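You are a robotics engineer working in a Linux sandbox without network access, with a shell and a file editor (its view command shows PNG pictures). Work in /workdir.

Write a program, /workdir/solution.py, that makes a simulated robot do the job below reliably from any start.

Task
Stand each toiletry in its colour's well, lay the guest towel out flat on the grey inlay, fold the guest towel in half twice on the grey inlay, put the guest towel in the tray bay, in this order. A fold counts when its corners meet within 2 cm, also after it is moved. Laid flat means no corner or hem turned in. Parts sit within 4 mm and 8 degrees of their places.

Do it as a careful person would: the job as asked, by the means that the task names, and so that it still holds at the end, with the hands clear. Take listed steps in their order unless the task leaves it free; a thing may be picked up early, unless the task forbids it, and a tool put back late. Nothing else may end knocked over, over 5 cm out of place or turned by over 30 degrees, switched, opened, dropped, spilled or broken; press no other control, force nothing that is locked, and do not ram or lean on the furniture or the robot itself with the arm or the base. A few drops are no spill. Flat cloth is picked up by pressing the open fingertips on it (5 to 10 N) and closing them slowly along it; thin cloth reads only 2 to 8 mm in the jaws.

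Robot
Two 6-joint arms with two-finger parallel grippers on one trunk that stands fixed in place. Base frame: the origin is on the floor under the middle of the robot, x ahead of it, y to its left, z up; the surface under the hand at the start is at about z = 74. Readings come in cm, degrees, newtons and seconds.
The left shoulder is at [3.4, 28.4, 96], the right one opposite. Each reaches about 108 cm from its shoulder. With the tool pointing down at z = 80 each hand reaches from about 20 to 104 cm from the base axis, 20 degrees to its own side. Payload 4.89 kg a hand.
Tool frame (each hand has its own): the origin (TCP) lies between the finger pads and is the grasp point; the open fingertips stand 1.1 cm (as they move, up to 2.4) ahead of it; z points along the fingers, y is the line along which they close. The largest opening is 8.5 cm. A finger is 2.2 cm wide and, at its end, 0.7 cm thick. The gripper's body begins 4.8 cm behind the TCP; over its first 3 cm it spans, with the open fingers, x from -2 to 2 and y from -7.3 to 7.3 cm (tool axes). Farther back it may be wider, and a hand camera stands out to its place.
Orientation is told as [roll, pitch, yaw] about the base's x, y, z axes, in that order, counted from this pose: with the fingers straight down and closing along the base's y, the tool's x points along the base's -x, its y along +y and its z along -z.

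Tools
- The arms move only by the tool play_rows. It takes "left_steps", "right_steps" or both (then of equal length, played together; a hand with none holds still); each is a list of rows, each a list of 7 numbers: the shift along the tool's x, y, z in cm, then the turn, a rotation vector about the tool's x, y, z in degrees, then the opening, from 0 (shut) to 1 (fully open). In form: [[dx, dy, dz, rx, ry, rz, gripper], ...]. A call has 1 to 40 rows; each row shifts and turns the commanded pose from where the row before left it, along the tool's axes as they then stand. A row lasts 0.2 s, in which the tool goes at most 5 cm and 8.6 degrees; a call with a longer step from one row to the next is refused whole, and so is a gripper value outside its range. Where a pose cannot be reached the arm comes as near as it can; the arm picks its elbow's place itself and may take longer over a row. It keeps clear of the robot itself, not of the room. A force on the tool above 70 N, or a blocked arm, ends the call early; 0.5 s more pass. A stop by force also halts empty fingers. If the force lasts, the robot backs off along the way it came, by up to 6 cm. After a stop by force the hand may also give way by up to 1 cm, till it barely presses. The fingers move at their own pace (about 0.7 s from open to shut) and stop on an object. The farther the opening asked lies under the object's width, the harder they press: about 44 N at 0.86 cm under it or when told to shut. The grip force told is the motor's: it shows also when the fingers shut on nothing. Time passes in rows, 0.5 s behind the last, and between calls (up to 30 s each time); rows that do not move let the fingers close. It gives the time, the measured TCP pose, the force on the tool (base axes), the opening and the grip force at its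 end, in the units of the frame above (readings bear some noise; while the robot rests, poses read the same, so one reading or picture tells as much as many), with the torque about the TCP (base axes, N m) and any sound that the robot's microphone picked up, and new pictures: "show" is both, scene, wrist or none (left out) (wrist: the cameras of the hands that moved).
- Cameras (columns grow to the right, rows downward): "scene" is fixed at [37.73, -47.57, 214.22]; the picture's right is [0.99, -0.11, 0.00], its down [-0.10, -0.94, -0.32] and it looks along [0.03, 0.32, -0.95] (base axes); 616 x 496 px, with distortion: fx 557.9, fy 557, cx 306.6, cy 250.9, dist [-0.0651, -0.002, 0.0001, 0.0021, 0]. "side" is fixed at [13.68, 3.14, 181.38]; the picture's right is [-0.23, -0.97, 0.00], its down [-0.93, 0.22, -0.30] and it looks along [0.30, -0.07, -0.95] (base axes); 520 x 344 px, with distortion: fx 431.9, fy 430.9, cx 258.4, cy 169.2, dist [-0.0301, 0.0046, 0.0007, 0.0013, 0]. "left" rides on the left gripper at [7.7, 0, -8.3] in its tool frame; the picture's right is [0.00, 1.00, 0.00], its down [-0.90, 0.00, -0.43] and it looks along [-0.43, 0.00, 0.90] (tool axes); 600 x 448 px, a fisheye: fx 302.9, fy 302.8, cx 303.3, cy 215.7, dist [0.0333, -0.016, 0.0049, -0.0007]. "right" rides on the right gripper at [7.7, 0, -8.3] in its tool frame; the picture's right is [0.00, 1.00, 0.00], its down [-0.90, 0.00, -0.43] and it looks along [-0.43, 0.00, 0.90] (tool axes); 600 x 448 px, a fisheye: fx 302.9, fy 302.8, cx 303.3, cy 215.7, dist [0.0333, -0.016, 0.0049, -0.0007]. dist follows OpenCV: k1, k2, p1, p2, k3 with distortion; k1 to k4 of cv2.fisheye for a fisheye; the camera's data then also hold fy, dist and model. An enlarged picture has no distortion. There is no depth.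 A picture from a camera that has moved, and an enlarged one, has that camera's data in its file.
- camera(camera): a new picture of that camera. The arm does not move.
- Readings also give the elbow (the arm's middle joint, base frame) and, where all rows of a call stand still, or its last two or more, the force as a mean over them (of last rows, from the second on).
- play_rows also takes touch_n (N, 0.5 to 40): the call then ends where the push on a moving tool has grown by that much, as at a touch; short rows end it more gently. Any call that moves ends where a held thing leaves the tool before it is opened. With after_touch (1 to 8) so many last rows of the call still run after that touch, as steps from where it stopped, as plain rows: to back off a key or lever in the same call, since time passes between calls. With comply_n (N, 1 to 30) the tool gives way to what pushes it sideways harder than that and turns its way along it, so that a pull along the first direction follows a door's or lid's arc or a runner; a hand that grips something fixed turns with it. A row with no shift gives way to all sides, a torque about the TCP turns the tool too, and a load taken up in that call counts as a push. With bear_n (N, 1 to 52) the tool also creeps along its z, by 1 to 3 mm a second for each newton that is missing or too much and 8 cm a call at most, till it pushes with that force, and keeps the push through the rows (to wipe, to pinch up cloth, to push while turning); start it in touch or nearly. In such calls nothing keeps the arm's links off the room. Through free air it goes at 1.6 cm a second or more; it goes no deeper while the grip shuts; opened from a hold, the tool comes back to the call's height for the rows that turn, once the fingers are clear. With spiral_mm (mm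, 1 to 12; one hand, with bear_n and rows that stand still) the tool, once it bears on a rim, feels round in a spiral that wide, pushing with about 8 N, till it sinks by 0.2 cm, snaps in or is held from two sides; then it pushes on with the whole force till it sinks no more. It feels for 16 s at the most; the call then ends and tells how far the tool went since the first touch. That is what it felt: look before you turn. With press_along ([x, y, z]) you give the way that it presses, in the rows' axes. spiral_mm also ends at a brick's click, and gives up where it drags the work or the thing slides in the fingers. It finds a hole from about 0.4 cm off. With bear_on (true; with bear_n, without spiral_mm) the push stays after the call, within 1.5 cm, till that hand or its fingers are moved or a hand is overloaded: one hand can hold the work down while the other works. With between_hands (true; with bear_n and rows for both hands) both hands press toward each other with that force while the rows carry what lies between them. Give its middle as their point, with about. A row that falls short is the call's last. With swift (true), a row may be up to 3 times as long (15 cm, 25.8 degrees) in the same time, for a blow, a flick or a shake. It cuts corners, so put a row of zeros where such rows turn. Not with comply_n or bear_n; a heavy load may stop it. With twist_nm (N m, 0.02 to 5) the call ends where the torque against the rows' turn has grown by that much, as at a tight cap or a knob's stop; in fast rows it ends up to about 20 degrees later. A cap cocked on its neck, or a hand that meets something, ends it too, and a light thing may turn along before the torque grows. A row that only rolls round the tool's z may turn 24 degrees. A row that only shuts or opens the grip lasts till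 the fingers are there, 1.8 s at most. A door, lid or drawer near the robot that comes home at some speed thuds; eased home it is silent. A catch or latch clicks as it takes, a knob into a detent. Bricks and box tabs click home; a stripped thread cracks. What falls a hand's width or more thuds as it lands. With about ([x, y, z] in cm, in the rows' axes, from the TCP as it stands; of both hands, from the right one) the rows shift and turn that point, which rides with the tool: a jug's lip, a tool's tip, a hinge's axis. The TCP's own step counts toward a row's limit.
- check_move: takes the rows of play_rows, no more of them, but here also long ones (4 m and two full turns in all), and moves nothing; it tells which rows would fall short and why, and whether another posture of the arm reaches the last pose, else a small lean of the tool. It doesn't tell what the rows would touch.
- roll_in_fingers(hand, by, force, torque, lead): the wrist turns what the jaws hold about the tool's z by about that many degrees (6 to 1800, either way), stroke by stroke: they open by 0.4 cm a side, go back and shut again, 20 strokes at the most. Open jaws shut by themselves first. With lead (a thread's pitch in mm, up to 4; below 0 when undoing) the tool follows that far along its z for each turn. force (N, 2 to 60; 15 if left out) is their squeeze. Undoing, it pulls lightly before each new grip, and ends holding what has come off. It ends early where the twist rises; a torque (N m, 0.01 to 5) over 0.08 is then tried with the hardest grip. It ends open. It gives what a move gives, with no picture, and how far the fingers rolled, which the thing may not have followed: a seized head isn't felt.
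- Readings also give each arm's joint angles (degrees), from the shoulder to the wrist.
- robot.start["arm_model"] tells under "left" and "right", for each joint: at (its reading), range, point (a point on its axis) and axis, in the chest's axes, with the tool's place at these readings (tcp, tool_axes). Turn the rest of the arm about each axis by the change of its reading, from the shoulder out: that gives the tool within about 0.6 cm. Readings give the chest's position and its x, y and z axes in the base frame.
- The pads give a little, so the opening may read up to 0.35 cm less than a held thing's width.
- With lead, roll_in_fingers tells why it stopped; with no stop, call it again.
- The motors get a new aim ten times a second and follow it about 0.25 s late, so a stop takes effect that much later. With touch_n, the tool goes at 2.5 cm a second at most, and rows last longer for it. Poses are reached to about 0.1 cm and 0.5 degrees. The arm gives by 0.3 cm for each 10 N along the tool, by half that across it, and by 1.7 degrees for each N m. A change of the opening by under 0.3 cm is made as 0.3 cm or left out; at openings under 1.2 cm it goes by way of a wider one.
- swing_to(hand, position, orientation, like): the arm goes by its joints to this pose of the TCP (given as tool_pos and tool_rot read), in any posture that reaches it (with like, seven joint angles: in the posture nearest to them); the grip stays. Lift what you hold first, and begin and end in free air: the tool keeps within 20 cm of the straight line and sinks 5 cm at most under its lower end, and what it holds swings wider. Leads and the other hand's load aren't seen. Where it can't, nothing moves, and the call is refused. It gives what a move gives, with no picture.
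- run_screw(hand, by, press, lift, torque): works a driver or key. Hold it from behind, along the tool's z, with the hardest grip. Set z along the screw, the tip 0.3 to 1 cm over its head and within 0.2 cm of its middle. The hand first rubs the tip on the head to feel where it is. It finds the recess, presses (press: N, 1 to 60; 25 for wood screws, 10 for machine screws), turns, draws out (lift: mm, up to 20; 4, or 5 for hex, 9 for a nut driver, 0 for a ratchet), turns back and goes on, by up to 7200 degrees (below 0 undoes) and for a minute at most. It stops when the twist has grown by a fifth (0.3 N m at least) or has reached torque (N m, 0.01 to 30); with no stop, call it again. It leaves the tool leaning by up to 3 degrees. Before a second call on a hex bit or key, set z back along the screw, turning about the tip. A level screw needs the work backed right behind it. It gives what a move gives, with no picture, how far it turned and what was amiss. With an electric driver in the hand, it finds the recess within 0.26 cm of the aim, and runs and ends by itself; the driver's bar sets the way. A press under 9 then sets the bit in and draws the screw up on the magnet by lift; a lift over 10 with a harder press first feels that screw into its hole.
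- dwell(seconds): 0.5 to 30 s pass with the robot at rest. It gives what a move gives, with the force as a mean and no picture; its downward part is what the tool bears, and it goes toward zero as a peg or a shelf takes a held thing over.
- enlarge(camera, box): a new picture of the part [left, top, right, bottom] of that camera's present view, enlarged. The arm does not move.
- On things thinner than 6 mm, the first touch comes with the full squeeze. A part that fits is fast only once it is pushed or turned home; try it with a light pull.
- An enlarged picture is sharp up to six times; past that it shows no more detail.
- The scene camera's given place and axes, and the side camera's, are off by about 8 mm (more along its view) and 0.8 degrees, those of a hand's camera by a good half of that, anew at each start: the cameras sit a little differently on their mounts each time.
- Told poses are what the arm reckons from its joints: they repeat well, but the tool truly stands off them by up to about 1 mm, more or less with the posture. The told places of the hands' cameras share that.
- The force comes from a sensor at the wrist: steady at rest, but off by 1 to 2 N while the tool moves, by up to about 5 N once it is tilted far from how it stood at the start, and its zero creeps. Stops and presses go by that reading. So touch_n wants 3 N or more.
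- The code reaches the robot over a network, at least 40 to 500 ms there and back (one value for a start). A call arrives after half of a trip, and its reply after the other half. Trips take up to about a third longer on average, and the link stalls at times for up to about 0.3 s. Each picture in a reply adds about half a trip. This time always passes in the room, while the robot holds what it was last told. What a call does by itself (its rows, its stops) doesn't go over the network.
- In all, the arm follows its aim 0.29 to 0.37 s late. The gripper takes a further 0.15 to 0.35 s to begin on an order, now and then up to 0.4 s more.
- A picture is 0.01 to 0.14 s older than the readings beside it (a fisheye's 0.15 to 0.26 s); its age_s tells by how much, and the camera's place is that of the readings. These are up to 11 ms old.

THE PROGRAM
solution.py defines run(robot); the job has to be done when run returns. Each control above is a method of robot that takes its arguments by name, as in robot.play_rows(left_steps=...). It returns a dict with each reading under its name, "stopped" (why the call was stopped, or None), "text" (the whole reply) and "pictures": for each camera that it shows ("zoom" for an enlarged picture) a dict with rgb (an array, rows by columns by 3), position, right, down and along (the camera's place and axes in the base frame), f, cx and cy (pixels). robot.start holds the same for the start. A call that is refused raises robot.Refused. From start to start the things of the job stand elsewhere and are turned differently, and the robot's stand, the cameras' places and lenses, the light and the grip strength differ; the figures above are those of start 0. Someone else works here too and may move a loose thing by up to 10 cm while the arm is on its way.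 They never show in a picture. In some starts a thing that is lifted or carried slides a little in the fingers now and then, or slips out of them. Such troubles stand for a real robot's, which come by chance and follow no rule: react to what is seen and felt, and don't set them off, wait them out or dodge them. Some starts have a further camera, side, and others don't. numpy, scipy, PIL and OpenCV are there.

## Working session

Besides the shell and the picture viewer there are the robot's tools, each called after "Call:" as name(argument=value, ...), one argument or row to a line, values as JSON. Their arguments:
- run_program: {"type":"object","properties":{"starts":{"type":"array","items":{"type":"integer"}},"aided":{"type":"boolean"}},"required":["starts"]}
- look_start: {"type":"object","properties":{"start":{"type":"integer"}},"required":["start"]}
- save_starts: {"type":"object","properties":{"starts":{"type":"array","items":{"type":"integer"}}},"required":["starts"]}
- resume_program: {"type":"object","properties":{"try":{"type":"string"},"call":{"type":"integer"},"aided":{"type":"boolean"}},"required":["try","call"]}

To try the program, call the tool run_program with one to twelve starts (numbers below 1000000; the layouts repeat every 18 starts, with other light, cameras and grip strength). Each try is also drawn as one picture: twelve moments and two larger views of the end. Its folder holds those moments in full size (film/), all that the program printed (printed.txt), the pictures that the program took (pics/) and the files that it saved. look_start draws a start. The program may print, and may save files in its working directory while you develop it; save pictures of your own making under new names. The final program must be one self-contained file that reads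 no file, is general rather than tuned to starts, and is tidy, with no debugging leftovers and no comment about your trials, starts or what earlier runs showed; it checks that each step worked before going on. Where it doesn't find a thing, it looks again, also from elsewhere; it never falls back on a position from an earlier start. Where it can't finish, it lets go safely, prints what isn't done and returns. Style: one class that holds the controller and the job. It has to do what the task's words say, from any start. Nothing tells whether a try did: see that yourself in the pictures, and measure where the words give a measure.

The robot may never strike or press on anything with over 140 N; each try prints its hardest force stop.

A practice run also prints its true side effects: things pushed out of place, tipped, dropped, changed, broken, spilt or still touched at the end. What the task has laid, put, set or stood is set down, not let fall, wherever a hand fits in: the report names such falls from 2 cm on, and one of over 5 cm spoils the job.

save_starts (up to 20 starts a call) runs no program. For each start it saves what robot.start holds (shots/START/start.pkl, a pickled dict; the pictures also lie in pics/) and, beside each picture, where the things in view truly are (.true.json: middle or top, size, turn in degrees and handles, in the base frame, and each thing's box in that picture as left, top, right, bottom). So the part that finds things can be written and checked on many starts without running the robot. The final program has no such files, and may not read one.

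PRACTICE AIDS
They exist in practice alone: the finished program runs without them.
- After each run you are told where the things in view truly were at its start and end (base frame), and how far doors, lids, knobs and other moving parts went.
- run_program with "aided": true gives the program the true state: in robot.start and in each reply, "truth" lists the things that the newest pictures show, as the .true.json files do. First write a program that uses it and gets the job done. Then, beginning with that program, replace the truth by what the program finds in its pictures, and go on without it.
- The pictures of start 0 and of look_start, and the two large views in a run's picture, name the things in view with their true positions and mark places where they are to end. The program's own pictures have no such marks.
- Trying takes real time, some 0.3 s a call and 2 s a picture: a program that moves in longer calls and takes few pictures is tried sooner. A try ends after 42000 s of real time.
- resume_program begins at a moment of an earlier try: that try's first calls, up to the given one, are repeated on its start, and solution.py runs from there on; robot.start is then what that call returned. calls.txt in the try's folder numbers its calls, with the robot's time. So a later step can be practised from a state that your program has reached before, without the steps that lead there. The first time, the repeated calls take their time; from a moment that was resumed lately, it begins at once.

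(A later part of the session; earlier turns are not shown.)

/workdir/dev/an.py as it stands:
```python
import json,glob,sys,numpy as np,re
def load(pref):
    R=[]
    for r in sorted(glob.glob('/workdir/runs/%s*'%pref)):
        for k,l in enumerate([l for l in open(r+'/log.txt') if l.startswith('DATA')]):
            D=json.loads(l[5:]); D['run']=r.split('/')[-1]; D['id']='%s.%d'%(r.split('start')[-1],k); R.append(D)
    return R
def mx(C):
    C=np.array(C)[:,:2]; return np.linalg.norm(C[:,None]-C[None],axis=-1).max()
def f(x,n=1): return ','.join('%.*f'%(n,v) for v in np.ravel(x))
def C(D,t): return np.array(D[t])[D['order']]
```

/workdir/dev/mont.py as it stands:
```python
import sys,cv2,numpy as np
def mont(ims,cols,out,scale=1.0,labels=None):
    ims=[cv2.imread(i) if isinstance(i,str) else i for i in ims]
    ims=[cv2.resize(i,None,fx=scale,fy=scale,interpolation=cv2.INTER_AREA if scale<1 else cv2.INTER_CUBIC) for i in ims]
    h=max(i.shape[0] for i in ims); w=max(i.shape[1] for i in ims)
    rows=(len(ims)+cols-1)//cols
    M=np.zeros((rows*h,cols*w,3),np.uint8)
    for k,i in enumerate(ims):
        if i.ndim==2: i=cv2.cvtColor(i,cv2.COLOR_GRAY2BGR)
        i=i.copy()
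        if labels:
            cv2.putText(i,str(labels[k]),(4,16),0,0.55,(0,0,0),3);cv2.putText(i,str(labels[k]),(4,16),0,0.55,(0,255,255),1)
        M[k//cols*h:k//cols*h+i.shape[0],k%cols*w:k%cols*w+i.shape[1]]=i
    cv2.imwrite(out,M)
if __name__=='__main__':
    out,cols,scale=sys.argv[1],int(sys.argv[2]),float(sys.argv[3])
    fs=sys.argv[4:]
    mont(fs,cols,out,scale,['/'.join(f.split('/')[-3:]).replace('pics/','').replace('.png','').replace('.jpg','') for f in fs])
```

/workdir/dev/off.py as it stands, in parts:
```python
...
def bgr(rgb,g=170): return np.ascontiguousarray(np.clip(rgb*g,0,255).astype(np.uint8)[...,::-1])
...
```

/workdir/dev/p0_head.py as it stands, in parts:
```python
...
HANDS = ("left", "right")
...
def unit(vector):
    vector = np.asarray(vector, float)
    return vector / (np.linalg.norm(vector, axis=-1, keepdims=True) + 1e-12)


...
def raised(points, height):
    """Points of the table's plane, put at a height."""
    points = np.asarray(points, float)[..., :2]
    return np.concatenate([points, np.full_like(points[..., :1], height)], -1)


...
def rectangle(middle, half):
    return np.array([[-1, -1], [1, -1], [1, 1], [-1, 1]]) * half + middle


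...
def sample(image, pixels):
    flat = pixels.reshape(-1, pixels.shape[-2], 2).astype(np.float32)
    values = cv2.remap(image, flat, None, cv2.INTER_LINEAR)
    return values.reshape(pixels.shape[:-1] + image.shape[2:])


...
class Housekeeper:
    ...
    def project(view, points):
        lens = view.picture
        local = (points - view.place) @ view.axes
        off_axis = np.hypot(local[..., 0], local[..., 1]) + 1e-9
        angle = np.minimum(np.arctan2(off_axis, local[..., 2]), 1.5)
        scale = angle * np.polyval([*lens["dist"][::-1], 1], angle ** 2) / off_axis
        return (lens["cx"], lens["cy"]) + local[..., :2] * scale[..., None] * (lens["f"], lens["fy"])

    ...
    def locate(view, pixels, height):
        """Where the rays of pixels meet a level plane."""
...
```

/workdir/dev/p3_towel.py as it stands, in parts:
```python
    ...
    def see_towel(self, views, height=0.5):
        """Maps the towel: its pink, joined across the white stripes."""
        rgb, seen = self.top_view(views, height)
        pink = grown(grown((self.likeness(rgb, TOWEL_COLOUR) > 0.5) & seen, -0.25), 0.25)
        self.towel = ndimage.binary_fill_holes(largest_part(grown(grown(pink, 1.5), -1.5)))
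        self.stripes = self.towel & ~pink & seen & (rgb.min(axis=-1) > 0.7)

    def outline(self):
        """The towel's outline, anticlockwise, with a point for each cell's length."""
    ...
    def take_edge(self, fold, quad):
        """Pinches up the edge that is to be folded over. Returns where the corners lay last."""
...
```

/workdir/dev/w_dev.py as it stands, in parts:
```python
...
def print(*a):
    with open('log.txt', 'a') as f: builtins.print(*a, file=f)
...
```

```bash
cd /workdir/dev
python3 - <<'EOF'
from an import *
R=[D for D in load('042') if 'one' in D]
rows=[]
for D in R:
    for k,(i,j) in enumerate(((1,0),(2,3))):
        fl,p,hd,o=(C(D,t) for t in ('flat','pinch1','held1','one'))
        rows.append((o[i,1]-o[j,1],k,'%s %s w%.2f/%.2f z%.1f qerr %s moved %s pin %s held %s land %s low %.1f'%(D['id'],'nf'[k],D['w1'][k],D['wend1'][k],fl[i,2],f(np.array(D['quad0'][k])-fl[i,:2]),f(p[i,1]-fl[i,1]),f(p[i]-D['ptips1'][k]),f(hd[i]-D['tips1'][k]),f((o[i]-D['tips1'][k])[1:]),o[j,1]-D['tips1'][k][1])))
rows.sort()
for m,k,s in rows[:16]+rows[16:-4:7]+rows[-4:]: print('%.1f'%m,s)
EOF
```

```text
-1.9 36.4 n w0.65/0.23 z0.3 qerr -0.0,-0.1 moved 2.4 pin -1.1,-0.2,0.2 held -1.1,0.0,0.2 land 0.6,-0.1 low 2.5
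-1.4 30.2 n w0.36/0.31 z0.3 qerr -0.1,-0.2 moved 2.4 pin -0.3,-0.2,0.7 held -0.2,-0.1,0.7 land 1.2,0.7 low 2.6
-1.3 30.3 n w0.31/0.29 z0.3 qerr -0.0,-0.1 moved 2.6 pin -1.0,-0.2,1.2 held -0.9,0.0,1.3 land 1.2,0.1 low 2.5
-1.3 35.0 n w0.32/0.28 z0.3 qerr -0.1,-0.1 moved 2.6 pin -0.1,-0.2,1.6 held -0.1,-0.0,1.6 land 1.5,0.3 low 2.8
-1.3 28.1 f w0.27/0.27 z1.6 qerr 0.2,0.1 moved 2.9 pin 1.6,-0.1,1.5 held 1.6,0.1,1.6 land 1.6,0.1 low 2.9
-1.2 30.1 n w0.39/0.31 z0.3 qerr -0.1,-0.2 moved 2.6 pin -0.6,-0.1,0.2 held -0.6,-0.1,0.1 land 1.2,0.4 low 2.4
-1.2 30.3 f w0.29/0.29 z0.8 qerr -0.0,-0.3 moved 2.5 pin 0.4,-0.1,1.5 held 0.3,0.1,1.5 land 1.4,-0.1 low 2.6
-1.1 30.4 n w0.36/0.29 z0.3 qerr -0.1,-0.2 moved 2.5 pin -1.2,-0.1,1.3 held -1.2,0.1,1.2 land 1.4,0.0 low 2.6
-1.1 35.4 n w0.39/0.37 z0.3 qerr 0.0,-0.0 moved 2.6 pin -1.1,-0.2,1.4 held -1.1,0.1,1.4 land 1.8,0.0 low 2.9
-1.0 39.4 n w0.19/0.19 z0.3 qerr 0.1,-0.1 moved 2.6 pin -0.1,-0.3,1.6 held -0.1,0.0,1.6 land 1.6,0.2 low 2.6
-0.9 28.1 n w0.27/0.24 z0.3 qerr 0.0,-0.1 moved 2.5 pin -0.2,-0.2,1.5 held -0.2,0.0,1.6 land 1.5,0.2 low 2.4
-0.9 28.0 n w0.32/0.32 z0.3 qerr 0.1,-0.0 moved 2.7 pin -1.2,-0.1,1.2 held -1.2,0.0,1.2 land 1.3,-0.0 low 2.2
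-0.8 31.0 n w0.26/0.26 z0.3 qerr -0.1,-0.1 moved 2.5 pin -0.8,-0.2,1.4 held -0.8,-0.0,1.5 land 1.7,0.2 low 2.5
-0.8 36.0 n w0.23/0.23 z0.6 qerr -0.2,-0.0 moved 2.6 pin -0.2,-0.2,1.5 held -0.2,0.0,1.5 land 1.6,0.3 low 2.4
-0.7 36.3 f w0.36/0.36 z0.7 qerr 0.0,-0.1 moved 2.6 pin 0.6,-0.1,1.1 held 0.6,0.0,1.2 land 1.8,0.1 low 2.5
-0.7 29.3 n w0.34/0.34 z0.3 qerr -0.1,0.1 moved 2.9 pin -0.6,-0.0,0.2 held -0.6,0.0,0.2 land 1.7,0.5 low 2.4
-0.3 35.2 n w0.44/0.39 z0.3 qerr -0.2,-0.0 moved 2.8 pin -0.0,-0.1,0.0 held 0.0,-0.1,0.1 land 2.4,1.1 low 2.7
-0.2 37.5 n w0.38/0.38 z0.3 qerr 0.0,0.0 moved 2.7 pin -1.0,-0.1,0.0 held -1.0,-0.1,0.0 land 2.7,0.6 low 2.9
0.0 39.2 n w0.42/0.42 z0.3 qerr 0.1,0.0 moved 2.8 pin -1.3,-0.1,0.2 held -1.3,-0.1,0.2 land 2.9,0.4 low 2.9
0.2 36.4 f w0.44/0.39 z1.4 qerr 0.3,-0.1 moved 2.9 pin 1.1,-0.1,0.8 held 1.1,-0.0,0.7 land 2.8,0.4 low 2.6
0.3 39.3 n w0.42/0.42 z0.3 qerr 0.1,0.0 moved 2.8 pin -0.7,-0.2,0.0 held -0.7,-0.1,0.1 land 2.7,0.9 low 2.4
0.3 36.2 f w0.39/0.39 z1.5 qerr 0.4,0.0 moved 3.0 pin 1.0,-0.1,0.4 held 1.0,0.0,0.4 land 2.8,0.5 low 2.5
0.4 28.4 f w0.41/0.41 z1.2 qerr 0.1,0.1 moved 2.9 pin 1.0,-0.1,0.2 held 1.0,-0.0,0.2 land 3.2,0.2 low 2.8
0.5 39.0 n w0.42/0.42 z0.3 qerr -0.1,0.0 moved 2.7 pin -1.2,-0.1,0.0 held -1.1,-0.1,0.0 land 3.1,0.5 low 2.6
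0.6 28.4 n w0.41/0.41 z0.3 qerr -0.1,-0.1 moved 2.7 pin -1.6,-0.1,0.0 held -1.7,-0.1,0.1 land 3.0,0.3 low 2.4
0.7 39.5 f w0.42/0.42 z1.1 qerr 0.2,0.1 moved 3.2 pin 1.4,-0.0,0.1 held 1.4,-0.1,0.1 land 3.4,0.2 low 2.7
0.8 37.5 f w0.38/0.38 z1.0 qerr 0.0,-0.0 moved 2.8 pin 1.1,-0.1,1.3 held 1.1,0.0,1.3 land 3.1,-0.2 low 2.3
0.9 37.2 f w0.45/0.45 z1.0 qerr 0.0,-0.0 moved 3.0 pin 1.5,0.0,0.0 held 1.5,-0.0,0.1 land 3.7,0.1 low 2.8
1.0 37.0 n w0.38/0.38 z0.3 qerr -0.2,0.1 moved 2.9 pin -0.9,-0.2,0.0 held -0.9,-0.1,0.0 land 3.1,0.5 low 2.1
1.1 34.0 f w0.48/0.48 z1.5 qerr 0.3,0.2 moved 2.8 pin 0.3,-0.3,1.6 held 0.3,-0.2,1.6 land 3.3,-0.2 low 2.2
2.6 30.0 f w0.47/0.44 z0.9 qerr -0.2,-0.4 moved 2.5 pin 0.7,-0.0,0.5 held 0.7,0.0,0.4 land 5.1,-0.8 low 2.5
```

```bash
cd /workdir/dev; python3 - <<'EOF'
from an import *
R=[D for D in load('042') if 'one' in D]
by={}
for D in R:
    for k,(i,j) in enumerate(((1,0),(2,3))):
        by.setdefault((D['run'],k),[]).append('%.2f/%.2f:%.1f'%(D['w1'][k],D['wend1'][k],(C(D,'one')[i]-D['tips1'][k])[1]))
for (r,k),v in by.items():
    L=open('/workdir/runs/%s/log.txt'%r).read(); m=re.search(r'take_edge>pinch .*? w[\d.]+/(\d+) R .*? w[\d.]+/(\d+)',L)
    print(r[-2:],'LR'[k],m[1+k],' '.join(v).replace('0.','.'))
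print(re.findall(r'.*take_edge.*',L)[:2])
for D in load('042'):
    if 'peel' in D: print(D['id'],D['peel'][0],D.get('peel_w'),D.get('peel_w2'),f(np.sort(np.array(D['peeled'])[:,2]),0) if 'peeled' in D else '',end=' | ')
EOF
```

```text
28 L 44 .32/.32:1.3 .27/.24:1.5 .41/.41:2.7 .41/.41:3.0 .41/.41:3.0
28 R 44 .41/.41:3.1 .27/.27:1.6 .41/.41:3.3 .41/.41:3.0 .41/.41:3.2
29 L 35 .46/.46:2.9 .30/.30:3.5 .42/.42:3.2 .34/.34:1.7 .42/.42:3.1
29 R 7 .57/.57:3.1 .57/.57:3.2 .53/.53:3.0 .46/.46:3.4 .30/.30:2.8
30 L 27 .31/.31:2.7 .39/.31:1.2 .36/.31:1.2 .31/.29:1.2 .36/.29:1.4
30 R 27 .47/.44:5.1 .57/.44:3.4 .44/.39:3.3 .29/.29:1.4 .44/.47:3.1
31 L 22 .26/.26:1.7
31 R 32 .33/.33:2.8
32 L 31 .35/.35:2.4 .68/.57:2.7 .41/.41:2.8
32 R 31 .41/.41:3.1 .41/.41:3.3 .73/.73:3.5
34 L 27 .37/.33:2.5 .44/.41:3.0 .48/.48:3.2 .33/.33:3.2
34 R 17 .48/.48:3.3 .44/.44:3.0 .44/.44:2.9 .44/.44:2.7
35 L 6 .32/.28:1.5 .39/.37:2.1 .44/.39:2.4 .39/.39:3.3 .39/.37:1.8 .39/.37:3.1
35 R 37 .39/.39:2.3 .39/.39:3.0 .39/.39:3.2 .48/.44:2.3 .39/.39:2.5 .39/.39:2.4
36 L 34 .23/.23:1.6 .44/.39:2.8 .39/.39:2.5 .57/.57:2.8 .65/.23:.6
36 R 34 .31/.29:3.0 .39/.44:3.1 .39/.39:2.8 .36/.36:1.8 .44/.39:2.8
37 L 26 .38/.38:3.1 .38/.38:2.9 .45/.45:2.8 .45/.45:2.3 .38/.38:2.2 .38/.38:2.7
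37 R 28 .48/.48:3.1 .45/.45:3.1 .45/.45:3.7 .45/.45:3.3 .45/.45:3.5 .38/.38:3.1
39 L 31 .42/.42:3.1 .27/.27:2.9 .42/.42:2.9 .42/.42:2.7 .19/.19:1.6 .34/.30:1.8
39 R 8 .57/.57:2.9 .46/.46:3.3 .34/.34:3.1 .42/.30:2.6 .42/.42:1.9 .42/.42:3.4
['  #422 t857 take_edge>pinch>travel L -15.4,-21.7,3.8/8,0,-1 F1,0,1 w3.95/0 R 11.6,-21.8,3.8/8,-0,-0 F-1,1,1 w3.91/0 ', '  #423 t862 take_edge>pinch L -15.3,-19.7,2.6/8,-0,-1 F1,-3,9 w0.42/31 R 11.7,-19.7,2.6/8,-0,-0 F-2,-2,11 w0.57/8 ']
28.0 5.5 0.35 0.27 0,1,3,28 | 28.1 3.3 0.41 0.41 2,2,29,31 | 28.2 3.3 0.41 0.27 0,3,28,31 | 28.3 3.3 0.43 0.43 2,4,28,31 | 29.0 5.5 0.42 0.34 0,0,5,27 | 29.1 3.3 0.46 0.42 3,3,30,30 | 29.2 5.5 0.0 None  | 29.3 3.3 0.61 0.34 1,3,29,30 | 30.0 3.3 0.29 0.29 0,1,4,31 | 30.1 3.3 0.44 0.39 5,28,30,31 | 30.2 3.3 0.44 0.44 3,4,30,31 | 30.3 5.5 0.16 None  | 30.4 3.3 0.47 0.44 4,4,30,30 | 31.0 5.5 0.36 0.33 0,1,5,28 | 32.1 3.3 0.49 0.41 3,4,28,31 | 32.2 3.3 0.43 0.41 2,4,28,29 | 32.3 3.3 0.43 0.41 2,3,30,31 | 34.0 5.5 0.0 None  | 34.1 3.3 0.59 0.48 4,4,28,30 | 34.2 3.3 0.44 0.41 3,4,30,30 | 35.0 5.5 0.37 0.37 0,0,5,28 | 35.1 5.5 0.37 0.32 0,1,4,27 | 35.2 5.5 0.44 0.39 0,0,3,26 | 35.3 3.3 0.44 0.37 2,2,28,30 | 35.4 5.5 0.39 None  | 35.5 3.3 0.48 0.44 3,4,28,30 | 36.0 3.3 0.52 0.44 3,4,28,30 | 36.1 3.3 0.44 0.39 2,3,29,31 | 36.2 5.5 0.0 None  | 36.3 3.3 0.73 0.65 6,28,30,32 | 36.4 5.5 0.36 0.31 0,0,6,28 | 37.0 3.3 0.26 0.26 0,2,2,30 | 37.1 5.5 0.0 None  | 37.2 5.5 1.76 0.38 0,1,4,26 | 37.3 3.3 0.48 0.45 4,4,30,30 | 37.4 3.3 0.45 0.38 3,4,30,31 | 39.0 3.3 0.23 0.19 0,2,2,30 | 39.1 3.3 0.42 0.3 3,29,29,29 | 39.2 5.5 0.42 0.34 0,0,6,27 | 39.3 5.5 0.34 0.3 0,1,4,27 | 39.4 5.5 1.41 0.3 0,1,4,27 | 39.5 5.5 0.34 0.3 0,0,4,27 | 
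```

```bash
cd /workdir/dev; cat > cv.py <<'EOF'
"""cv.py RUN tag ids.. : close top views of the corner stack"""
from off import *
import an
def crop(D,tag,size=4.5,px=200):
    n=D['n_'+tag]; ids=[n+1,n+2] if tag=='bay' else range(n-5,n)
    h,vs=load('/workdir/runs/'+D['run'],ids); C=an.C(D,tag); m=C.mean(0)+([-2,-1.5,0] if tag=='bay' else [1.5,-2,0])
    v=max(vs,key=lambda v:unit(v.place-m)[2]*(sample(v.free,h.project(v,m[None]))[0]>.99))
    g=np.mgrid[-size:size:px*1j,-size:size:px*1j].transpose(1,2,0); im=bgr(sample(v.rgb,h.project(v,raised(g+m[:2],C[3,2]+.1))))
    for k,c in enumerate(C):
        p=h.locate(v,h.project(v,c),C[3,2]+.1); cv2.circle(im,tuple(np.int32(((p-m)[:2]+size)/2/size*px)[::-1].tolist()),3,[(0,0,0),(255,0,0),(0,150,0),(0,255,255)][k],-1)
    return im
if __name__=='__main__':
    R={D['id']:D for D in an.load(sys.argv[1])}
    mont([crop(R[i],t) for t in sys.argv[2].split(',') for i in sys.argv[3:]],len(sys.argv[3:]),'/workdir/view/a.jpg',1,[i+t for t in sys.argv[2].split(',') for i in sys.argv[3:]])
EOF
python3 cv.py 042 two,bay 28.3 29.1 29.4 30.2 35.3 39.1 39.3
```

```text
(no output)
```

View /workdir/view/a.jpg

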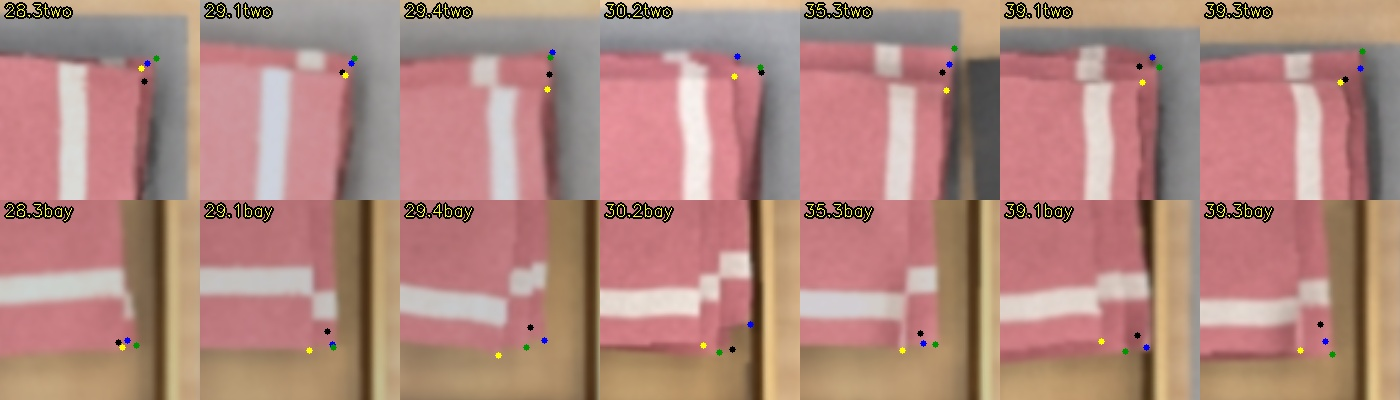

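```bash
cd /workdir/dev; python3 - <<'EOF'
from an import *
from scipy.optimize import minimize
R=[D for D in load('042') if 'bay' in D]
def rel(D,t):
    c=C(D,t); d=(c-c[0])[:,:2]
    return np.c_[-d[:,1],d[:,0]] if t=='bay' else d
one=np.array([[(C(D,'one')[1]-C(D,'one')[0])[1],(C(D,'one')[2]-C(D,'one')[3])[1]] for D in R])
two=np.array([rel(D,'two') for D in R]); car=np.array([rel(D,'bay')-rel(D,'two') for D in R])
def M(A): return np.linalg.norm(A[...,:,None,:]-A[...,None,:,:],axis=-1).max((-1,-2))
for name,sel in (('all',np.ones(len(R),bool)),('filtered',one.min(1)>-.6)):
    def ev(p):
        ds,dy1,dx2,dy2=p; T=two[sel]+np.array([[0,0],[ds,dy1],[dx2-ds,dy1+dy2],[dx2,dy2]])
        return M(T),M(T[:,None]+car[None])
    def cost(p):
        a,b=ev(p); m=np.maximum(a[:,None],b); return (1/(1+np.exp(-(m-1.95)/.12))).mean()
    r=minimize(cost,np.zeros(4)+.05,method='Powell')
    for p in (np.zeros(4),r.x,[0,-.25,-.35,-.25]):
        a,b=ev(p); print(name,sel.sum(),f(p,2),'two %.2f>2: %.2f  bay %.2f >2: %.2f either %.2f'%(a.mean(),(a>2).mean(),b.mean(),(b>2).mean(),(np.maximum(a[:,None],b)>2).mean()))
# what predicts c4.x, c3.x after fold 2
X=[];Y=[]
for D in load('042'):
    if 'two' in D:
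        o,t,hd=C(D,'one'),C(D,'two'),C(D,'held2'); q=np.array(D['quad1']); tip=np.array(D['tips2'][0])
        X.append([q[3,0]-o[0,0],q[2,0]-o[3,0],o[2,0]-o[3,0],t[0,0]-o[0,0],tip[0]-q[3,0],t[3,0]-tip[0],t[2,0]-tip[0],t[2,0]-t[3,0]+o[2,0]-o[3,0],D['w2'][0],t[3,2],o[1,0]-o[0,0]])
X=np.array(X); print('cols: qn-c1 qf-c4 c3-c4 drift tip-qn c4-tip c3-tip gain w z c2-c1'); print(f(X.mean(0),2)); print(f(X.std(0),2)); print(np.corrcoef(X.T)[5:8].round(2))
EOF
```

```text
all 43 0.00,0.00,0.00,0.00 two 1.46>2: 0.07  bay 1.80 >2: 0.35 either 0.35
all 43 -0.32,-0.08,-0.73,-0.44 two 1.46>2: 0.05  bay 1.52 >2: 0.13 either 0.16
all 43 0.00,-0.25,-0.35,-0.25 two 1.42>2: 0.07  bay 1.65 >2: 0.23 either 0.24
filtered 30 0.00,0.00,0.00,0.00 two 1.44>2: 0.07  bay 1.71 >2: 0.28 either 0.29
filtered 30 -0.48,-0.37,-0.86,-0.44 two 1.46>2: 0.07  bay 1.44 >2: 0.09 either 0.13
filtered 30 0.00,-0.25,-0.35,-0.25 two 1.38>2: 0.07  bay 1.55 >2: 0.19 either 0.19
cols: qn-c1 qf-c4 c3-c4 drift tip-qn c4-tip c3-tip gain w z c2-c1
-0.57,-0.07,-1.12,0.31,3.10,-2.03,-2.90,-1.98,0.74,2.42,-0.59
0.40,0.11,0.43,0.15,0.08,0.44,0.60,0.35,0.16,0.39,0.40
[[-0.12  0.36 -0.07  0.11  0.02  1.    0.53 -0.43 -0.22 -0.06  0.1 ]
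 [-0.17  0.19 -0.7   0.43 -0.02  0.53  1.    0.17  0.05 -0.16 -0.23]
 [ 0.24 -0.    0.12 -0.05 -0.24 -0.43  0.17  1.   -0.06 -0.16  0.2 ]]
```

```bash
cd /workdir/dev; cat ed.py; cat > t_top.py <<'EOF'
from off import *
import an
from multiprocessing import Pool
def stripe_end(h,views,corner,along,inward,height):
    grid=np.mgrid[-1:5:.1,0:6:.1].transpose(1,2,0); P=raised(corner+grid@[along,inward],height)
    view=max(views,key=lambda v:(unit(v.place-P)[...,2]*sample(v.free,h.project(v,P))).mean())
    g=sample(view.rgb,h.project(view,P))[...,1]
    lo,hi=np.percentile(g[-15:],[50,92]); white=np.clip((g-lo)/(hi-lo)*1.6-.3,0,1)
    mid=np.argmax(ndimage.uniform_filter1d(white[40:50].mean(0),12))
    band=white[:,max(mid-10,0):mid+11]
    ch=np.abs(band[3:]-band[:-3]).sum(1)/12
    k=np.flatnonzero((ch==ndimage.maximum_filter1d(ch,7))&(ch>.35)&(np.arange(len(ch))<45)).max(initial=0)
    row=band[k+4:k+10].mean(0); v=(max(mid-10,0)+row@np.arange(len(row))/row.sum())*.1
    return np.array([(k+1.5)*.1-1,v]),ch[k]
def job(D):
    run='/workdir/runs/'+D['run']; out={}
    n=D['n_flat0']; h,vs=load(run,range(n-5,n)); q=np.array(D['quad0'])
    out['fl']=[stripe_end(h,vs,q[i],[-np.sign(q[i,0]),0],[0,-np.sign(q[i,1])],.5)[0] for i in range(4)]
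    if 'two' in D:
        n=D['n_two']; h,vs=load(run,range(n-5,n)); q=np.array(D['quad2']); a=unit(q[2]-q[3]); b=np.array([a[1],-a[0]])
        e,s=stripe_end(h,vs,q[3],a,b,2.4); out['two']=(q[3],a,b,e,s)
    if 'bay' in D:
        n=D['n_bay']; h,vs=load(run,[n+1,n+2]); h.see_towel(vs,2.2); O=h.outline(); W=rectangle([0,0],1); q=O[np.argmax(O@W.T,axis=0)]+.16*W
        a=unit(q[1]-q[2]); b=np.array([a[1],-a[0]]); e,s=stripe_end(h,vs,q[2],a,b,3); out['bay']=(q[2],a,b,e,s); out['q']=q-h.tray[:2]
    return out
if __name__=='__main__':
    R=[D for D in an.load('042') if 'quad0' in D]
    O=Pool(6).map(job,R); pickle.dump((R,O),open('/tmp/top.pkl','wb'))
    for D,o in zip(R,O):
        m=o['fl'][2][1]; s=D['id']
        for t in ('two','bay'):
            if t in o:
                c,a,b,e,st=o[t]; T=(an.C(D,t)[:,:2]-c)@np.c_[a,b]
                s+=' lag %.1f/%.1f dy %.1f'%(e[0],T[3,0]-T[:,0].min(),e[1]-m-T[3,1])
        print(s,end=' |')
    print(np.array([o['fl'] for o in O])[:,:,0].std(0), np.array([o['q'] for o in O if 'q' in o]).mean(0),np.array([o['q'] for o in O if 'q' in o]).std(0))
EOF
nproc; time python3 t_top.py
```

```text
import glob
def rep(a,b,f=None):
    hits=[g for g in ([f] if f else sorted(glob.glob('/workdir/dev/p[0-9]_*.py'))) if a in open(g).read()]
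    assert len(hits)==1 and open(hits[0]).read().count(a)==1,(a,hits)
    s=open(hits[0]).read().replace(a,b); open(hits[0],'w').write(s)
def method(name,text):
    """replace a whole method (with its decorator) by text"""
    import re
    for g in sorted(glob.glob('/workdir/dev/p[0-9]_*.py')):
        s=open(g).read()
        m=re.search(r'^(    @staticmethod\n)?    def %s\(.*?(?=^\n    (def |@|# ---)|\Z)'%name,s,re.S|re.M)
        if m:
            text=text.lstrip('\n'); open(g,'w').write(s[:m.start()]+text+s[m.end()+(0 if text else 1):]); return
    raise KeyError(name)
2
28.0 lag 1.4/1.5 dy -0.1 lag 2.5/2.4 dy -0.1 |28.1 lag 1.7/1.9 dy 0.2 lag 1.7/2.1 dy 0.1 |28.2 lag 1.1/1.2 dy -0.4 lag 1.7/1.6 dy -0.4 |28.3 lag 0.6/0.5 dy 0.1 lag 0.7/0.8 dy -0.0 |28.4 lag 1.1/0.9 dy -0.0 |29.0 lag 1.2/1.1 dy -0.0 lag 1.5/1.2 dy -0.1 |29.1 lag 0.9/0.8 dy 0.1 lag 1.2/1.5 dy 0.1 |29.2 lag 1.0/0.7 dy -0.0 lag 1.6/1.4 dy -0.0 |29.3 lag 0.6/0.2 dy -0.0 lag 0.9/1.1 dy -0.0 |29.4 lag 1.7/1.8 dy 0.3 lag 1.9/2.5 dy 0.3 |30.0 |30.1 lag 0.6/1.3 dy -0.0 lag 1.9/2.0 dy 0.0 |30.2 lag 0.1/1.0 dy -0.0 lag 1.7/2.4 dy 0.0 |30.3 lag -0.0/0.6 dy -0.1 lag 0.9/1.4 dy -0.1 |30.4 lag 0.8/1.6 dy -0.1 lag 1.1/2.2 dy -0.1 |31.0 lag 0.8/1.2 dy 0.0 lag 2.1/2.4 dy -0.2 |32.1 lag 1.0/1.1 dy -0.2 lag 0.8/1.4 dy -0.1 |32.2 lag 0.7/0.8 dy -0.1 lag 1.1/1.1 dy 0.2 |32.3 lag 0.9/1.0 dy -0.1 lag 1.4/1.6 dy -0.0 |34.0 lag 1.1/1.1 dy -0.3 lag 1.0/0.9 dy -0.3 |34.1 lag 0.6/0.6 dy -0.3 lag 1.1/1.1 dy -0.3 |34.2 lag 1.4/1.5 dy -0.2 lag 1.6/1.5 dy -0.2 |34.3 lag 1.8/1.5 dy 0.1 lag 1.6/1.6 dy 0.2 |35.0 lag 1.1/1.2 dy 0.0 lag 1.1/1.3 dy 0.1 |35.1 lag 1.5/1.1 dy -0.1 lag 1.6/1.4 dy -0.1 |35.2 lag 1.0/1.0 dy 0.1 lag 1.1/1.3 dy 0.1 |35.3 lag 2.0/2.0 dy 0.2 lag 1.7/2.0 dy 0.1 |35.4 lag 1.2/1.3 dy -0.2 lag 1.5/1.4 dy -0.2 |35.5 lag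 1.2/1.3 dy 0.0 lag 1.7/1.8 dy 0.0 |36.0 lag 1.1/1.0 dy 0.0 lag 1.6/1.6 dy -0.0 |36.1 lag 1.0/0.7 dy -0.0 lag 1.6/1.5 dy -0.0 |36.2 lag 0.2/1.5 dy 0.1 lag 1.5/1.5 dy 0.1 |36.3 lag 0.6/0.8 dy -0.1 lag 0.2/1.4 dy -0.4 |36.4 |37.0 lag 1.7/1.6 dy -0.1 lag 1.9/2.1 dy -0.1 |37.1 lag 1.8/1.2 dy -0.1 lag 1.9/1.6 dy -0.1 |37.2 lag 0.6/0.6 dy -0.0 lag 0.8/0.8 dy 0.0 |37.3 lag 1.0/0.8 dy -0.2 lag 1.5/1.2 dy -0.1 |37.4 lag 1.2/1.1 dy -0.4 lag 1.7/1.7 dy -0.2 |37.5 lag 0.7/0.8 dy -0.2 lag 0.5/1.6 dy -0.0 |39.0 lag 1.6/1.7 dy 0.2 lag 1.7/1.8 dy 0.0 |39.1 lag 1.7/1.2 dy 0.2 lag 2.6/2.3 dy 0.1 |39.2 lag 0.4/0.3 dy -0.2 lag 0.2/0.5 dy -0.2 |39.3 lag 1.7/1.6 dy -0.1 lag 1.9/2.0 dy -0.0 |39.4 lag 1.2/1.2 dy -0.2 lag 1.4/1.9 dy -0.1 |39.5 lag 1.6/1.1 dy -0.1 lag 1.6/1.2 dy -0.0 |[0.12 0.13 0.16 0.12] [[-10.26  -3.5 ]
 [ 10.37  -3.81]
 [ 10.53  11.21]
 [-10.7   11.01]] [[0.4  0.58]
 [0.25 0.47]
 [0.54 0.51]
 [0.71 0.69]]
real	0m35.775s
user	1m7.297s
sys	0m2.905s
```

```bash
cd /workdir/dev; python3 - <<'EOF'
from off import *
for s in (33,32):
  for i in (1,3,5,7,9,11,80,82,83,84,86,87):
    h,(v,)=load('/workdir/runs/042_start%d'%s,[i])
    if v.hand!='left': continue
    P=raised(np.mgrid[-18.6:-17.6:.3,0:24:.5].transpose(1,2,0),0); px=h.project(v,P); ok=sample(v.free,px)>.99
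    print(s,i,np.median(sample(v.picture['rgb'],px)[ok],0),h.grey['left'].round(),v.picture['rgb'].mean().round(),end=' | ')
  print()
# exposure range over all runs: first picture of each hand
seen={}
for r in sorted(glob.glob('/workdir/runs/0*')):
    s=r.split('start')[-1]
    if s in seen or not os.path.exists(r+'/v010.pkl') or 'RESUMED' in open(r+'/log.txt').read() if os.path.exists(r+'/log.txt') else True: continue
    try: d=pickle.load(open(r+'/v010.pkl','rb')); seen[s]=[int(d['grey'][k][0]) for k in HANDS]
    except Exception: pass
print(seen)
EOF
```

```text
33 1 [106.   96.5  87. ] [224. 222. 214.] 142.0 | 33 3 [237. 231. 222.] [235. 232. 225.] 153.0 | 33 5 [215. 207. 199.] [215. 213. 206.] 138.0 | 33 7 [238. 233. 225.] [242. 240. 233.] 145.0 | 33 9 [209. 205. 196.] [225. 223. 216.] 132.0 | 33 11 [218. 213. 204.] [210. 208. 201.] 137.0 | 33 80 [231.5 227.  219. ] [235. 232. 226.] 133.0 | 33 82 [192.5 189.  181. ] [227. 225. 218.] 151.0 | 33 83 [242. 239. 230.] [247. 244. 236.] 168.0 | 33 84 [239. 234. 225.] [258. 249. 248.] 137.0 | 33 86 [237. 232. 223.] [249. 245. 240.] 148.0 | 33 87 [224. 219. 211.] [229. 226. 220.] 129.0 | 
32 1 [161. 165. 160.] [153. 155. 149.] 105.0 | 32 3 [219. 194. 160.] [165. 168. 162.] 108.0 | 32 5 [156.5 158.  150. ] [154. 157. 153.] 98.0 | 32 7 [148. 151. 148.] [151. 153. 148.] 91.0 | 32 9 [142.  144.5 140. ] [159. 161. 157.] 92.0 | 32 11 [149. 153. 149.] [150. 153. 149.] 95.0 | 32 80 [169.  173.  169.5] [174. 175. 169.] 99.0 | 32 82 [150. 152. 149.] [160. 161. 155.] 96.0 | 32 83 [165.  168.5 165. ] [223. 216. 203.] 95.0 | 32 87 [142. 145. 141.] [150. 151. 146.] 90.0 | 
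{'5': [175, 199], '12': [172, 177], '14': [171, 190], '0': [212, 236], '1': [160, 163], '2': [189, 209], '3': [229, 205], '4': [127, 163], '6': [140, 169], '7': [186, 208], '8': [179, 170], '18': [170, 170], '19': [176, 150], '20': [198, 207], '21': [231, 222], '22': [192, 185], '23': [196, 170], '24': [204, 223], '25': [160, 171], '26': [152, 166], '27': [149, 146], '15': [156, 170], '16': [208, 185], '28': [211, 216], '29': [205, 224], '30': [166, 169], '31': [210, 226], '32': [159, 165], '33': [224, 189], '34': [178, 176], '35': [178, 195], '36': [193, 193], '37': [161, 155], '38': [162, 164], '39': [176, 173]}
```

```bash
cd /workdir; grep -nE "SURVEY|TAKE|^[a-z_]+: |LETGO|TOOK" runs/042_start39/log.txt | grep -iE "purple|^[0-9]+:[a-z_]+: " | sed -E 's/tray \[[^]]*\]//; s/array//g; s/(green|yellow|pink|blue|orange) err [^ ]* tilt [^ ]*//g; s/ +/ /g' | cut -c1-230 | head -24; for s in 28 29 30 34 35 36 37; do echo -n "$s: "; grep -E "^[a-z_]+: " runs/042_start$s/log.txt | cut -c1-70 | sort | uniq -c | tr -s ' \n' ' '; echo; done
```

```text
21:SURVEY [] purple err -0.12,0.02,-0.00 tilt 90/90 real 46
64:SURVEY ['orange'] purple err -0.13,-0.00,-0.00 tilt 90/90 real 127
75:advance_a_toiletry: stopped in row 7 (left hand): the held thing left the tool; the commanded pose is now the measured one
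85:SURVEY ['orange'] purple err -0.10,0.01,-0.00 tilt 90/90 real 158
130:SURVEY ['blue', 'orange'] purple err -0.14,0.04,-0.00 tilt 90/90 real 241
175:SURVEY ['blue', 'orange', 'pink'] purple err -0.12,0.03,-0.00 tilt 90/90 real 322
178:TAKE left Bottle(name='purple', foot=([-17.36, 35.13, 1.8 ]), axis=([-1., -0., 0.])) -> [ -1.4 -19.5 1.8] [-0.87 0.5 0. ] cost 3.7 1.8
186:advance_a_toiletry: stopped in row 4 (left hand): the held thing left the tool; the commanded pose is now the measured one
196:SURVEY ['blue', 'orange', 'pink'] purple err -0.12,-0.03,-0.00 tilt 90/90 real 355
241:SURVEY ['blue', 'orange', 'pink', 'yellow'] purple err -0.11,0.04,-0.00 tilt 90/90 real 437
284:SURVEY ['blue', 'green', 'orange', 'pink', 'yellow'] purple err -0.12,0.03,-0.00 tilt 90/90 real 506
285:advance_a_toiletry: no toiletry can be reached
295:SURVEY ['blue', 'green', 'orange', 'pink', 'yellow'] purple err -0.10,0.02,-0.00 tilt 90/90 real 522
296:advance_a_toiletry: no toiletry can be reached
306:SURVEY ['blue', 'green', 'orange', 'pink', 'yellow'] purple err -0.09,0.03,-0.00 tilt 90/90 real 539
307:advance_a_toiletry: no toiletry can be reached
317:SURVEY ['blue', 'green', 'orange', 'pink', 'yellow'] purple err -0.11,0.02,-0.00 tilt 90/90 real 554
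318:advance_a_toiletry: no toiletry can be reached
328:SURVEY ['blue', 'green', 'orange', 'pink', 'yellow'] purple err -0.08,0.01,-0.00 tilt 90/90 real 570
329:advance_a_toiletry: no toiletry can be reached
339:SURVEY ['blue', 'green', 'orange', 'pink', 'yellow'] purple err -0.09,0.00,-0.00 tilt 90/90 real 585
340:advance_a_toiletry: no toiletry can be reached
350:SURVEY ['blue', 'green', 'orange', 'pink', 'yellow'] purple err -0.11,0.05,-0.00 tilt 90/90 real 601
351:advance_a_toiletry: no toiletry can be reached
28:  1 advance_a_toiletry: stopped in row 5 (left hand): the held thing left 1 cycle: the towel's crease cannot be pinched up 2 lay_out: the towel shows no corner to take 3 pinch: the right hand has no good hold of the towel 
29:  1 advance_a_toiletry: stopped in row 11 (right hand): the held thing lef 1 advance_a_toiletry: stopped in row 7 (left hand): the held thing left 2 advance_a_toiletry: stopped in row 7 (right hand): the held thing left 1 advance_a_toiletry: stopped in row 9 (right hand): the held thing left 1 lay_out: stopped in row 4 (right hand): the held thing left the tool; 1 lay_out: the left hand has no good hold of the towel 1 lay_out: the towel is not in sight 3 lay_out: the towel shows no corner to take 1 peel: the right hand has no good hold of the towel 
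30:  1 advance_a_toiletry: the yellow toiletry is not where it was 4 lay_out: the towel shows no corner to take 1 lay_out: the towel's opposite corners were not found 1 peel: stopped in row 5 (right hand): the held thing left the tool; the 
34:  1 lay_out: the towel is not in sight 3 lay_out: the towel shows no corner to take 1 peel: the right hand has no good hold of the towel 
35:  1 peel: stopped in row 16 (right hand): the held thing left the tool; th 
36:  1 lay_out: the left hand has no good hold of the towel 5 lay_out: the towel shows no corner to take 1 peel: the right hand has no good hold of the towel 1 pinch: the right hand has no good hold of the towel 
37:  1 advance_a_toiletry: the purple toiletry is not where it was 1 lay_out: the towel is not in sight 2 lay_out: the towel shows no corner to take 1 peel: the right hand has no good hold of the towel 1 pinch: the left hand has no good hold of the towel 
```

```bash
cd /workdir; sed -n '176,196p' runs/042_start39/log.txt | cut -c1-170 | grep -v look_from; grep -B7 -E "^advance_a_toiletry: stopped" runs/042_start29/log.txt | grep -E "TAKE|stopped in|GLIMPSE|TOOK" | grep -v "^adv" | cut -c1-140; grep -E "^TAKE" runs/042_start29/log.txt | sed -E 's/array//g; s/ +/ /g' | cut -c1-120; ls runs/042_start39 | grep -v "^[vs][0-9]"
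```

```text
  #143 t293 advance_a_toiletry>close_in>travel L -19.9,33.7,7.4/12,0,1 F1,0,1 w8.51/0 
  #144 V47 left stand_toiletries>advance_a_toiletry>close_in
TAKE left Bottle(name='purple', foot=array([-17.36,  35.13,   1.8 ]), axis=array([-1., -0.,  0.])) -> [ -1.4 -19.5   1.8] [-0.87  0.5   0.  ] cost 3.7 1.8
  #145 t295 advance_a_toiletry>take>grip L -19.9,33.7,7.4/12,0,1 F1,0,1 w5.43/0 
  #146 t296 stand_toiletries>advance_a_toiletry>take L -19.6,34.1,6.7/12,0,0 F2,-1,1 w5.43/0 
  #147 t299 stand_toiletries>advance_a_toiletry>take L -19.7,34.9,3.0/12,-0,0 F1,-0,1 w5.43/0 
  #148 t301 advance_a_toiletry>take>grip L -19.7,34.9,3.0/12,-0,0 F1,-0,1 w3.57/41 
  #149 t302 advance_a_toiletry>take>rest L -19.7,34.9,3.0/12,-0,0 F1,-0,1 w3.57/42 R -1.0,-47.9,20.0/-24,0,90 F0,-0,-0 w8.51/0 
TOOK err -0.03,0.03,0.00 tilt 90/90
  #150 t304 advance_a_toiletry>put>travel L -19.3,33.2,11.6/12,0,-1 F1,1,1 w2.74/0 stopped in row 4 (left hand): the held thing left the tool; the commanded pose is now t
advance_a_toiletry: stopped in row 4 (left hand): the held thing left the tool; the commanded pose is now the measured one
FAILED advance_a_toiletry
SURVEY tray [ -0.95 -40.51  -0.03] ['blue', 'orange', 'pink'] green err 0.01,-0.02,-0.00 tilt 0/0 purple err -0.12,-0.03,-0.00 tilt 90/90 yellow err 0.01,0.08,-0.00 tilt 
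TOOK err -0.11,-0.07,0.00 tilt 90/90
  #28 t49 advance_a_toiletry>put>travel L 1.4,14.1,11.5/28,-10,-84 F-1,-1,0 w1.94/0 stopped in row 7 (left hand): the held thing left the to
TOOK err -0.02,0.10,0.00 tilt 0/0
GLIMPSE [-0.21  0.    0.34] err -0.02,0.00,0.00 tilt 0/0
  #57 t113 put>sink_into_well>travel R 0.6,-25.1,10.6/-1,-12,-9 F0,-0,-1 w1.86/0 stopped in row 7 (right hand): the held thing left the tool
TOOK err -0.04,0.09,-0.00 tilt 0/0
GLIMPSE [-0.18  0.    0.16] err -0.04,-0.01,-0.00 tilt 0/0
  #154 t332 put>sink_into_well>travel R -5.1,-26.6,11.8/-1,-14,-7 F0,-0,-1 w2.47/0 stopped in row 9 (right hand): the held thing left the to
TOOK err -0.00,0.10,0.00 tilt 0/0
GLIMPSE [-0.21  0.    0.17] err -0.00,-0.00,0.00 tilt 0/0
  #194 t422 put>sink_into_well>travel R -4.2,-27.3,11.8/0,-14,-2 F0,-1,-1 w2.43/0 stopped in row 7 (right hand): the held thing left the too
TOOK err -0.01,-0.03,0.00 tilt 90/90
  #279 t613 advance_a_toiletry>put>travel R 2.7,-11.3,8.0/28,-16,-32 F1,-1,-1 w1.67/0 stopped in row 11 (right hand): the held thing left th
TAKE left Bottle(name='orange', foot=([ 3.59, 25.8 , 1.4 ]), axis=([-0.08, -1. , 0. ])) -> [ -4. -14. 0.] [0. 0. 1.] cos
TAKE left Bottle(name='orange', foot=([-0.02, 25.32, 1.4 ]), axis=([ 0.02, -1. , 0. ])) -> [ -4. -14. 0.] [0. 0. 1.] cos
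TAKE right Bottle(name='orange', foot=([ -4.01, -13.97, 0. ]), axis=([0., 0., 1.])) -> [ 11.22 -48.97 0.6 ] [0. 0. 1.] c
TAKE left Bottle(name='blue', foot=([-0.51, 36.31, 0.9 ]), axis=([0., 0., 1.])) -> [-6. -6. 0.] [0. 0. 1.] cost 2.6 1.8
TAKE right Bottle(name='blue', foot=([-5.97, -5.79, 0. ]), axis=([0., 0., 1.])) -> [ 6.32 -48.99 0.6 ] [0. 0. 1.] cost 2
TAKE left Bottle(name='pink', foot=([-5.27, 25.84, 1.3 ]), axis=([ 0.01, -1. , 0. ])) -> [-6. -6. 0.] [0. 0. 1.] cost 6.
TAKE right Bottle(name='pink', foot=([-5.93, -5.98, 0. ]), axis=([0., 0., 1.])) -> [ 1.44 -49.01 0.6 ] [0. 0. 1.] cost 2
TAKE left Bottle(name='purple', foot=([10.26, 34.69, 0.9 ]), axis=([0., 0., 1.])) -> [-6. -6. 0.] [0. 0. 1.] cost 2.5 1.
TAKE right Bottle(name='purple', foot=([-5.93, -5.96, 0. ]), axis=([0., 0., 1.])) -> [ -3.49 -49. 0.6 ] [0. 0. 1.] cost 
TAKE right Bottle(name='purple', foot=([ -7.35, -22.75, 1.8 ]), axis=([-0.94, -0.33, 0. ])) -> [ -1.4 -12.5 1.8] [-0.87 
TAKE right Bottle(name='purple', foot=([ -1.39, -12.28, 1.8 ]), axis=([-0.87, -0.49, 0. ])) -> [ -4. -14. 0.] [0. 0. 1.]
TAKE right Bottle(name='purple', foot=([ -3.99, -13.96, 0. ]), axis=([0., 0., 1.])) -> [ -3.46 -49. 0.6 ] [0. 0. 1.] cos
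TAKE left Bottle(name='yellow', foot=([-8.4 , 33.48, 0.9 ]), axis=([0., 0., 1.])) -> [-6. -6. 0.] [0. 0. 1.] cost 2.5 1.
TAKE right Bottle(name='yellow', foot=([-5.91, -5.91, 0. ]), axis=([0., 0., 1.])) -> [ -8.36 -49. 0.6 ] [0. 0. 1.] cost 
TAKE left Bottle(name='green', foot=([-10.51, 24.25, 1.5 ]), axis=([ 0.03, -1. , 0. ])) -> [-6. -6. 0.] [0. 0. 1.] cost 
TAKE right Bottle(name='green', foot=([-5.85, -6.05, 0. ]), axis=([0., 0., 1.])) -> [-13.3 -49.01 0.6 ] [0. 0. 1.] cost 
TAKE right Bottle(name='orange', foot=([ 11.24, -11.74, 1.4 ]), axis=([ 0.23, -0.97, 0. ])) -> [-6. -6. 0.] [0. 0. 1.] c
TAKE right Bottle(name='orange', foot=([ 8.83, -6.86, 1.4 ]), axis=([ 0.34, -0.94, 0. ])) -> [-6. -6. 0.] [0. 0. 1.] cos
TAKE right Bottle(name='orange', foot=([-5.96, -6. , 0. ]), axis=([0., 0., 1.])) -> [ 11.22 -48.99 0.6 ] [0. 0. 1.] cost
TAKE right Bottle(name='purple', foot=([ -3.84, -16.86, 0. ]), axis=([0., 0., 1.])) -> [ -3.45 -49.02 0.6 ] [0. 0. 1.] c
calls.txt
film
film.png
log.txt
pics
printed.txt
solution.py
```

```bash
cd /workdir; grep -E "take_crease>pinch " runs/042_start28/log.txt | cut -c1-120; grep -A60 -m1 -E "^pinch: the right" runs/042_start28/log.txt | grep -E "TRUE|SQUARED" | cut -c1-130; grep -hE "take_crease>pinch " runs/042_start*/log.txt | grep -oE "w[0-9.]+" | tr '\n' ' '; echo;  grep -hE "take_edge>pinch " runs/042_start*/log.txt | grep -E "/-?0,-?(9|1[0-9])," | grep -oE "w[0-9.]+" | tr -d 'w' | paste -d/ - - | tr '\n' ' '; grep -h -B1 "^pinch: " runs/042_start3[67]/log.txt | cut -c1-150
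```

```text
  #364 t793 stow>take_crease>pinch R -4.6,11.1,3.1/2,25,86 F1,-1,12 w1.00/42 
  #596 t1324 stow>take_crease>pinch R -6.3,9.8,3.0/0,25,91 F2,1,10 w1.57/41 
  #813 t1819 stow>take_crease>pinch R -6.0,10.3,3.1/1,25,89 F0,0,11 w1.00/42 
  #1051 t2353 stow>take_crease>pinch R -4.8,11.8,3.1/2,26,86 F-2,-2,13 w1.08/39 
  #1219 t2744 stow>take_crease>pinch R -5.7,11.4,3.3/1,25,89 F-2,2,12 w0.84/40 
  #1233 t2776 stow>take_crease>pinch R -5.6,11.3,3.0/1,29,88 F-2,2,13 w0.84/43 
  #1246 t2808 stow>take_crease>pinch R -5.8,11.3,3.1/1,21,88 F-0,2,12 w0.84/44 
TRUE held3 -17.4,21.9,2.4 | -18.4,22.5,1.4 | -17.7,22.5,0.9 | -16.8,21.7,0.3 top 3.7 open 0.25 
TRUE  -17.2,21.9,2.3 | -18.4,22.5,1.4 | -17.7,22.5,0.9 | -16.8,21.8,0.3 top 3.7 open 0.27 
SQUARED True sides 14.8,21.4,15.8,21.9 out 0.6 in 0.4
TRUE  -17.3,22.0,2.3 | -18.5,22.6,1.4 | -17.9,22.6,0.9 | -17.0,21.8,0.3 top 3.6 open 0.27 
SQUARED True sides 14.8,21.4,15.8,22.0 out 0.6 in 0.4
TRUE  -17.2,21.9,2.3 | -18.5,22.6,1.4 | -18.0,22.6,0.9 | -17.1,21.8,0.3 top 3.6 open 0.27 
SQUARED True sides 14.6,21.2,16.0,22.0 out 0.6 in 0.4
w1.00 w1.57 w1.00 w1.08 w0.84 w0.84 w0.84 w1.10 w0.91 w0.87 w1.06 w1.41 w1.27 w1.12 w1.09 w1.56 w1.16 w1.16 w1.40 w1.08 w1.18 w0.96 w1.78 w1.70 w0.97 w0.92 w0.97 w1.61 w1.47 w0.92 w0.99 w1.20 w1.69 w1.33 w2.50 w0.96 w0.93 w1.12 w0.99 w1.15 w0.84 w1.03 w1.06 w1.52 w1.48 w1.10 w1.06 
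0.76/0.97 0.73/0.76 0.76/0.81 0.73/0.81 0.68/0.81 0.72/0.84 0.72/0.76 0.80/0.76 0.87/0.80 0.80/1.06 0.73/0.81 0.68/0.75 0.75/0.81 0.68/1.12 0.69/1.12 0.76/0.84 0.81/0.76 0.68/0.68 0.63/0.70 0.67/1.15 0.78/1.18 0.71/0.71 0.64/0.85 0.81/0.81 0.76/1.08 0.85/1.08 0.87/0.97 0.81/0.73 0.75/0.65 0.60/0.60 0.75/0.73 0.70/0.96 0.70/0.61 0.64/0.80 0.67/0.70 0.70/0.64 0.67/0.77 0.72/0.87 0.49/0.49 0.68/0.61 0.57/0.65 0.61/0.68   #650 t1444 unfold>take_corner>pinch R -0.9,15.9,3.2/6,10,61 F2,-2,9 w0.00/0 
pinch: the right hand has no good hold of the towel
--
  #568 t1238 unfold>take_corner>pinch L -5.9,-16.7,3.0/-10,-2,14 F-2,3,10 w0.00/8 
pinch: the left hand has no good hold of the towel
```

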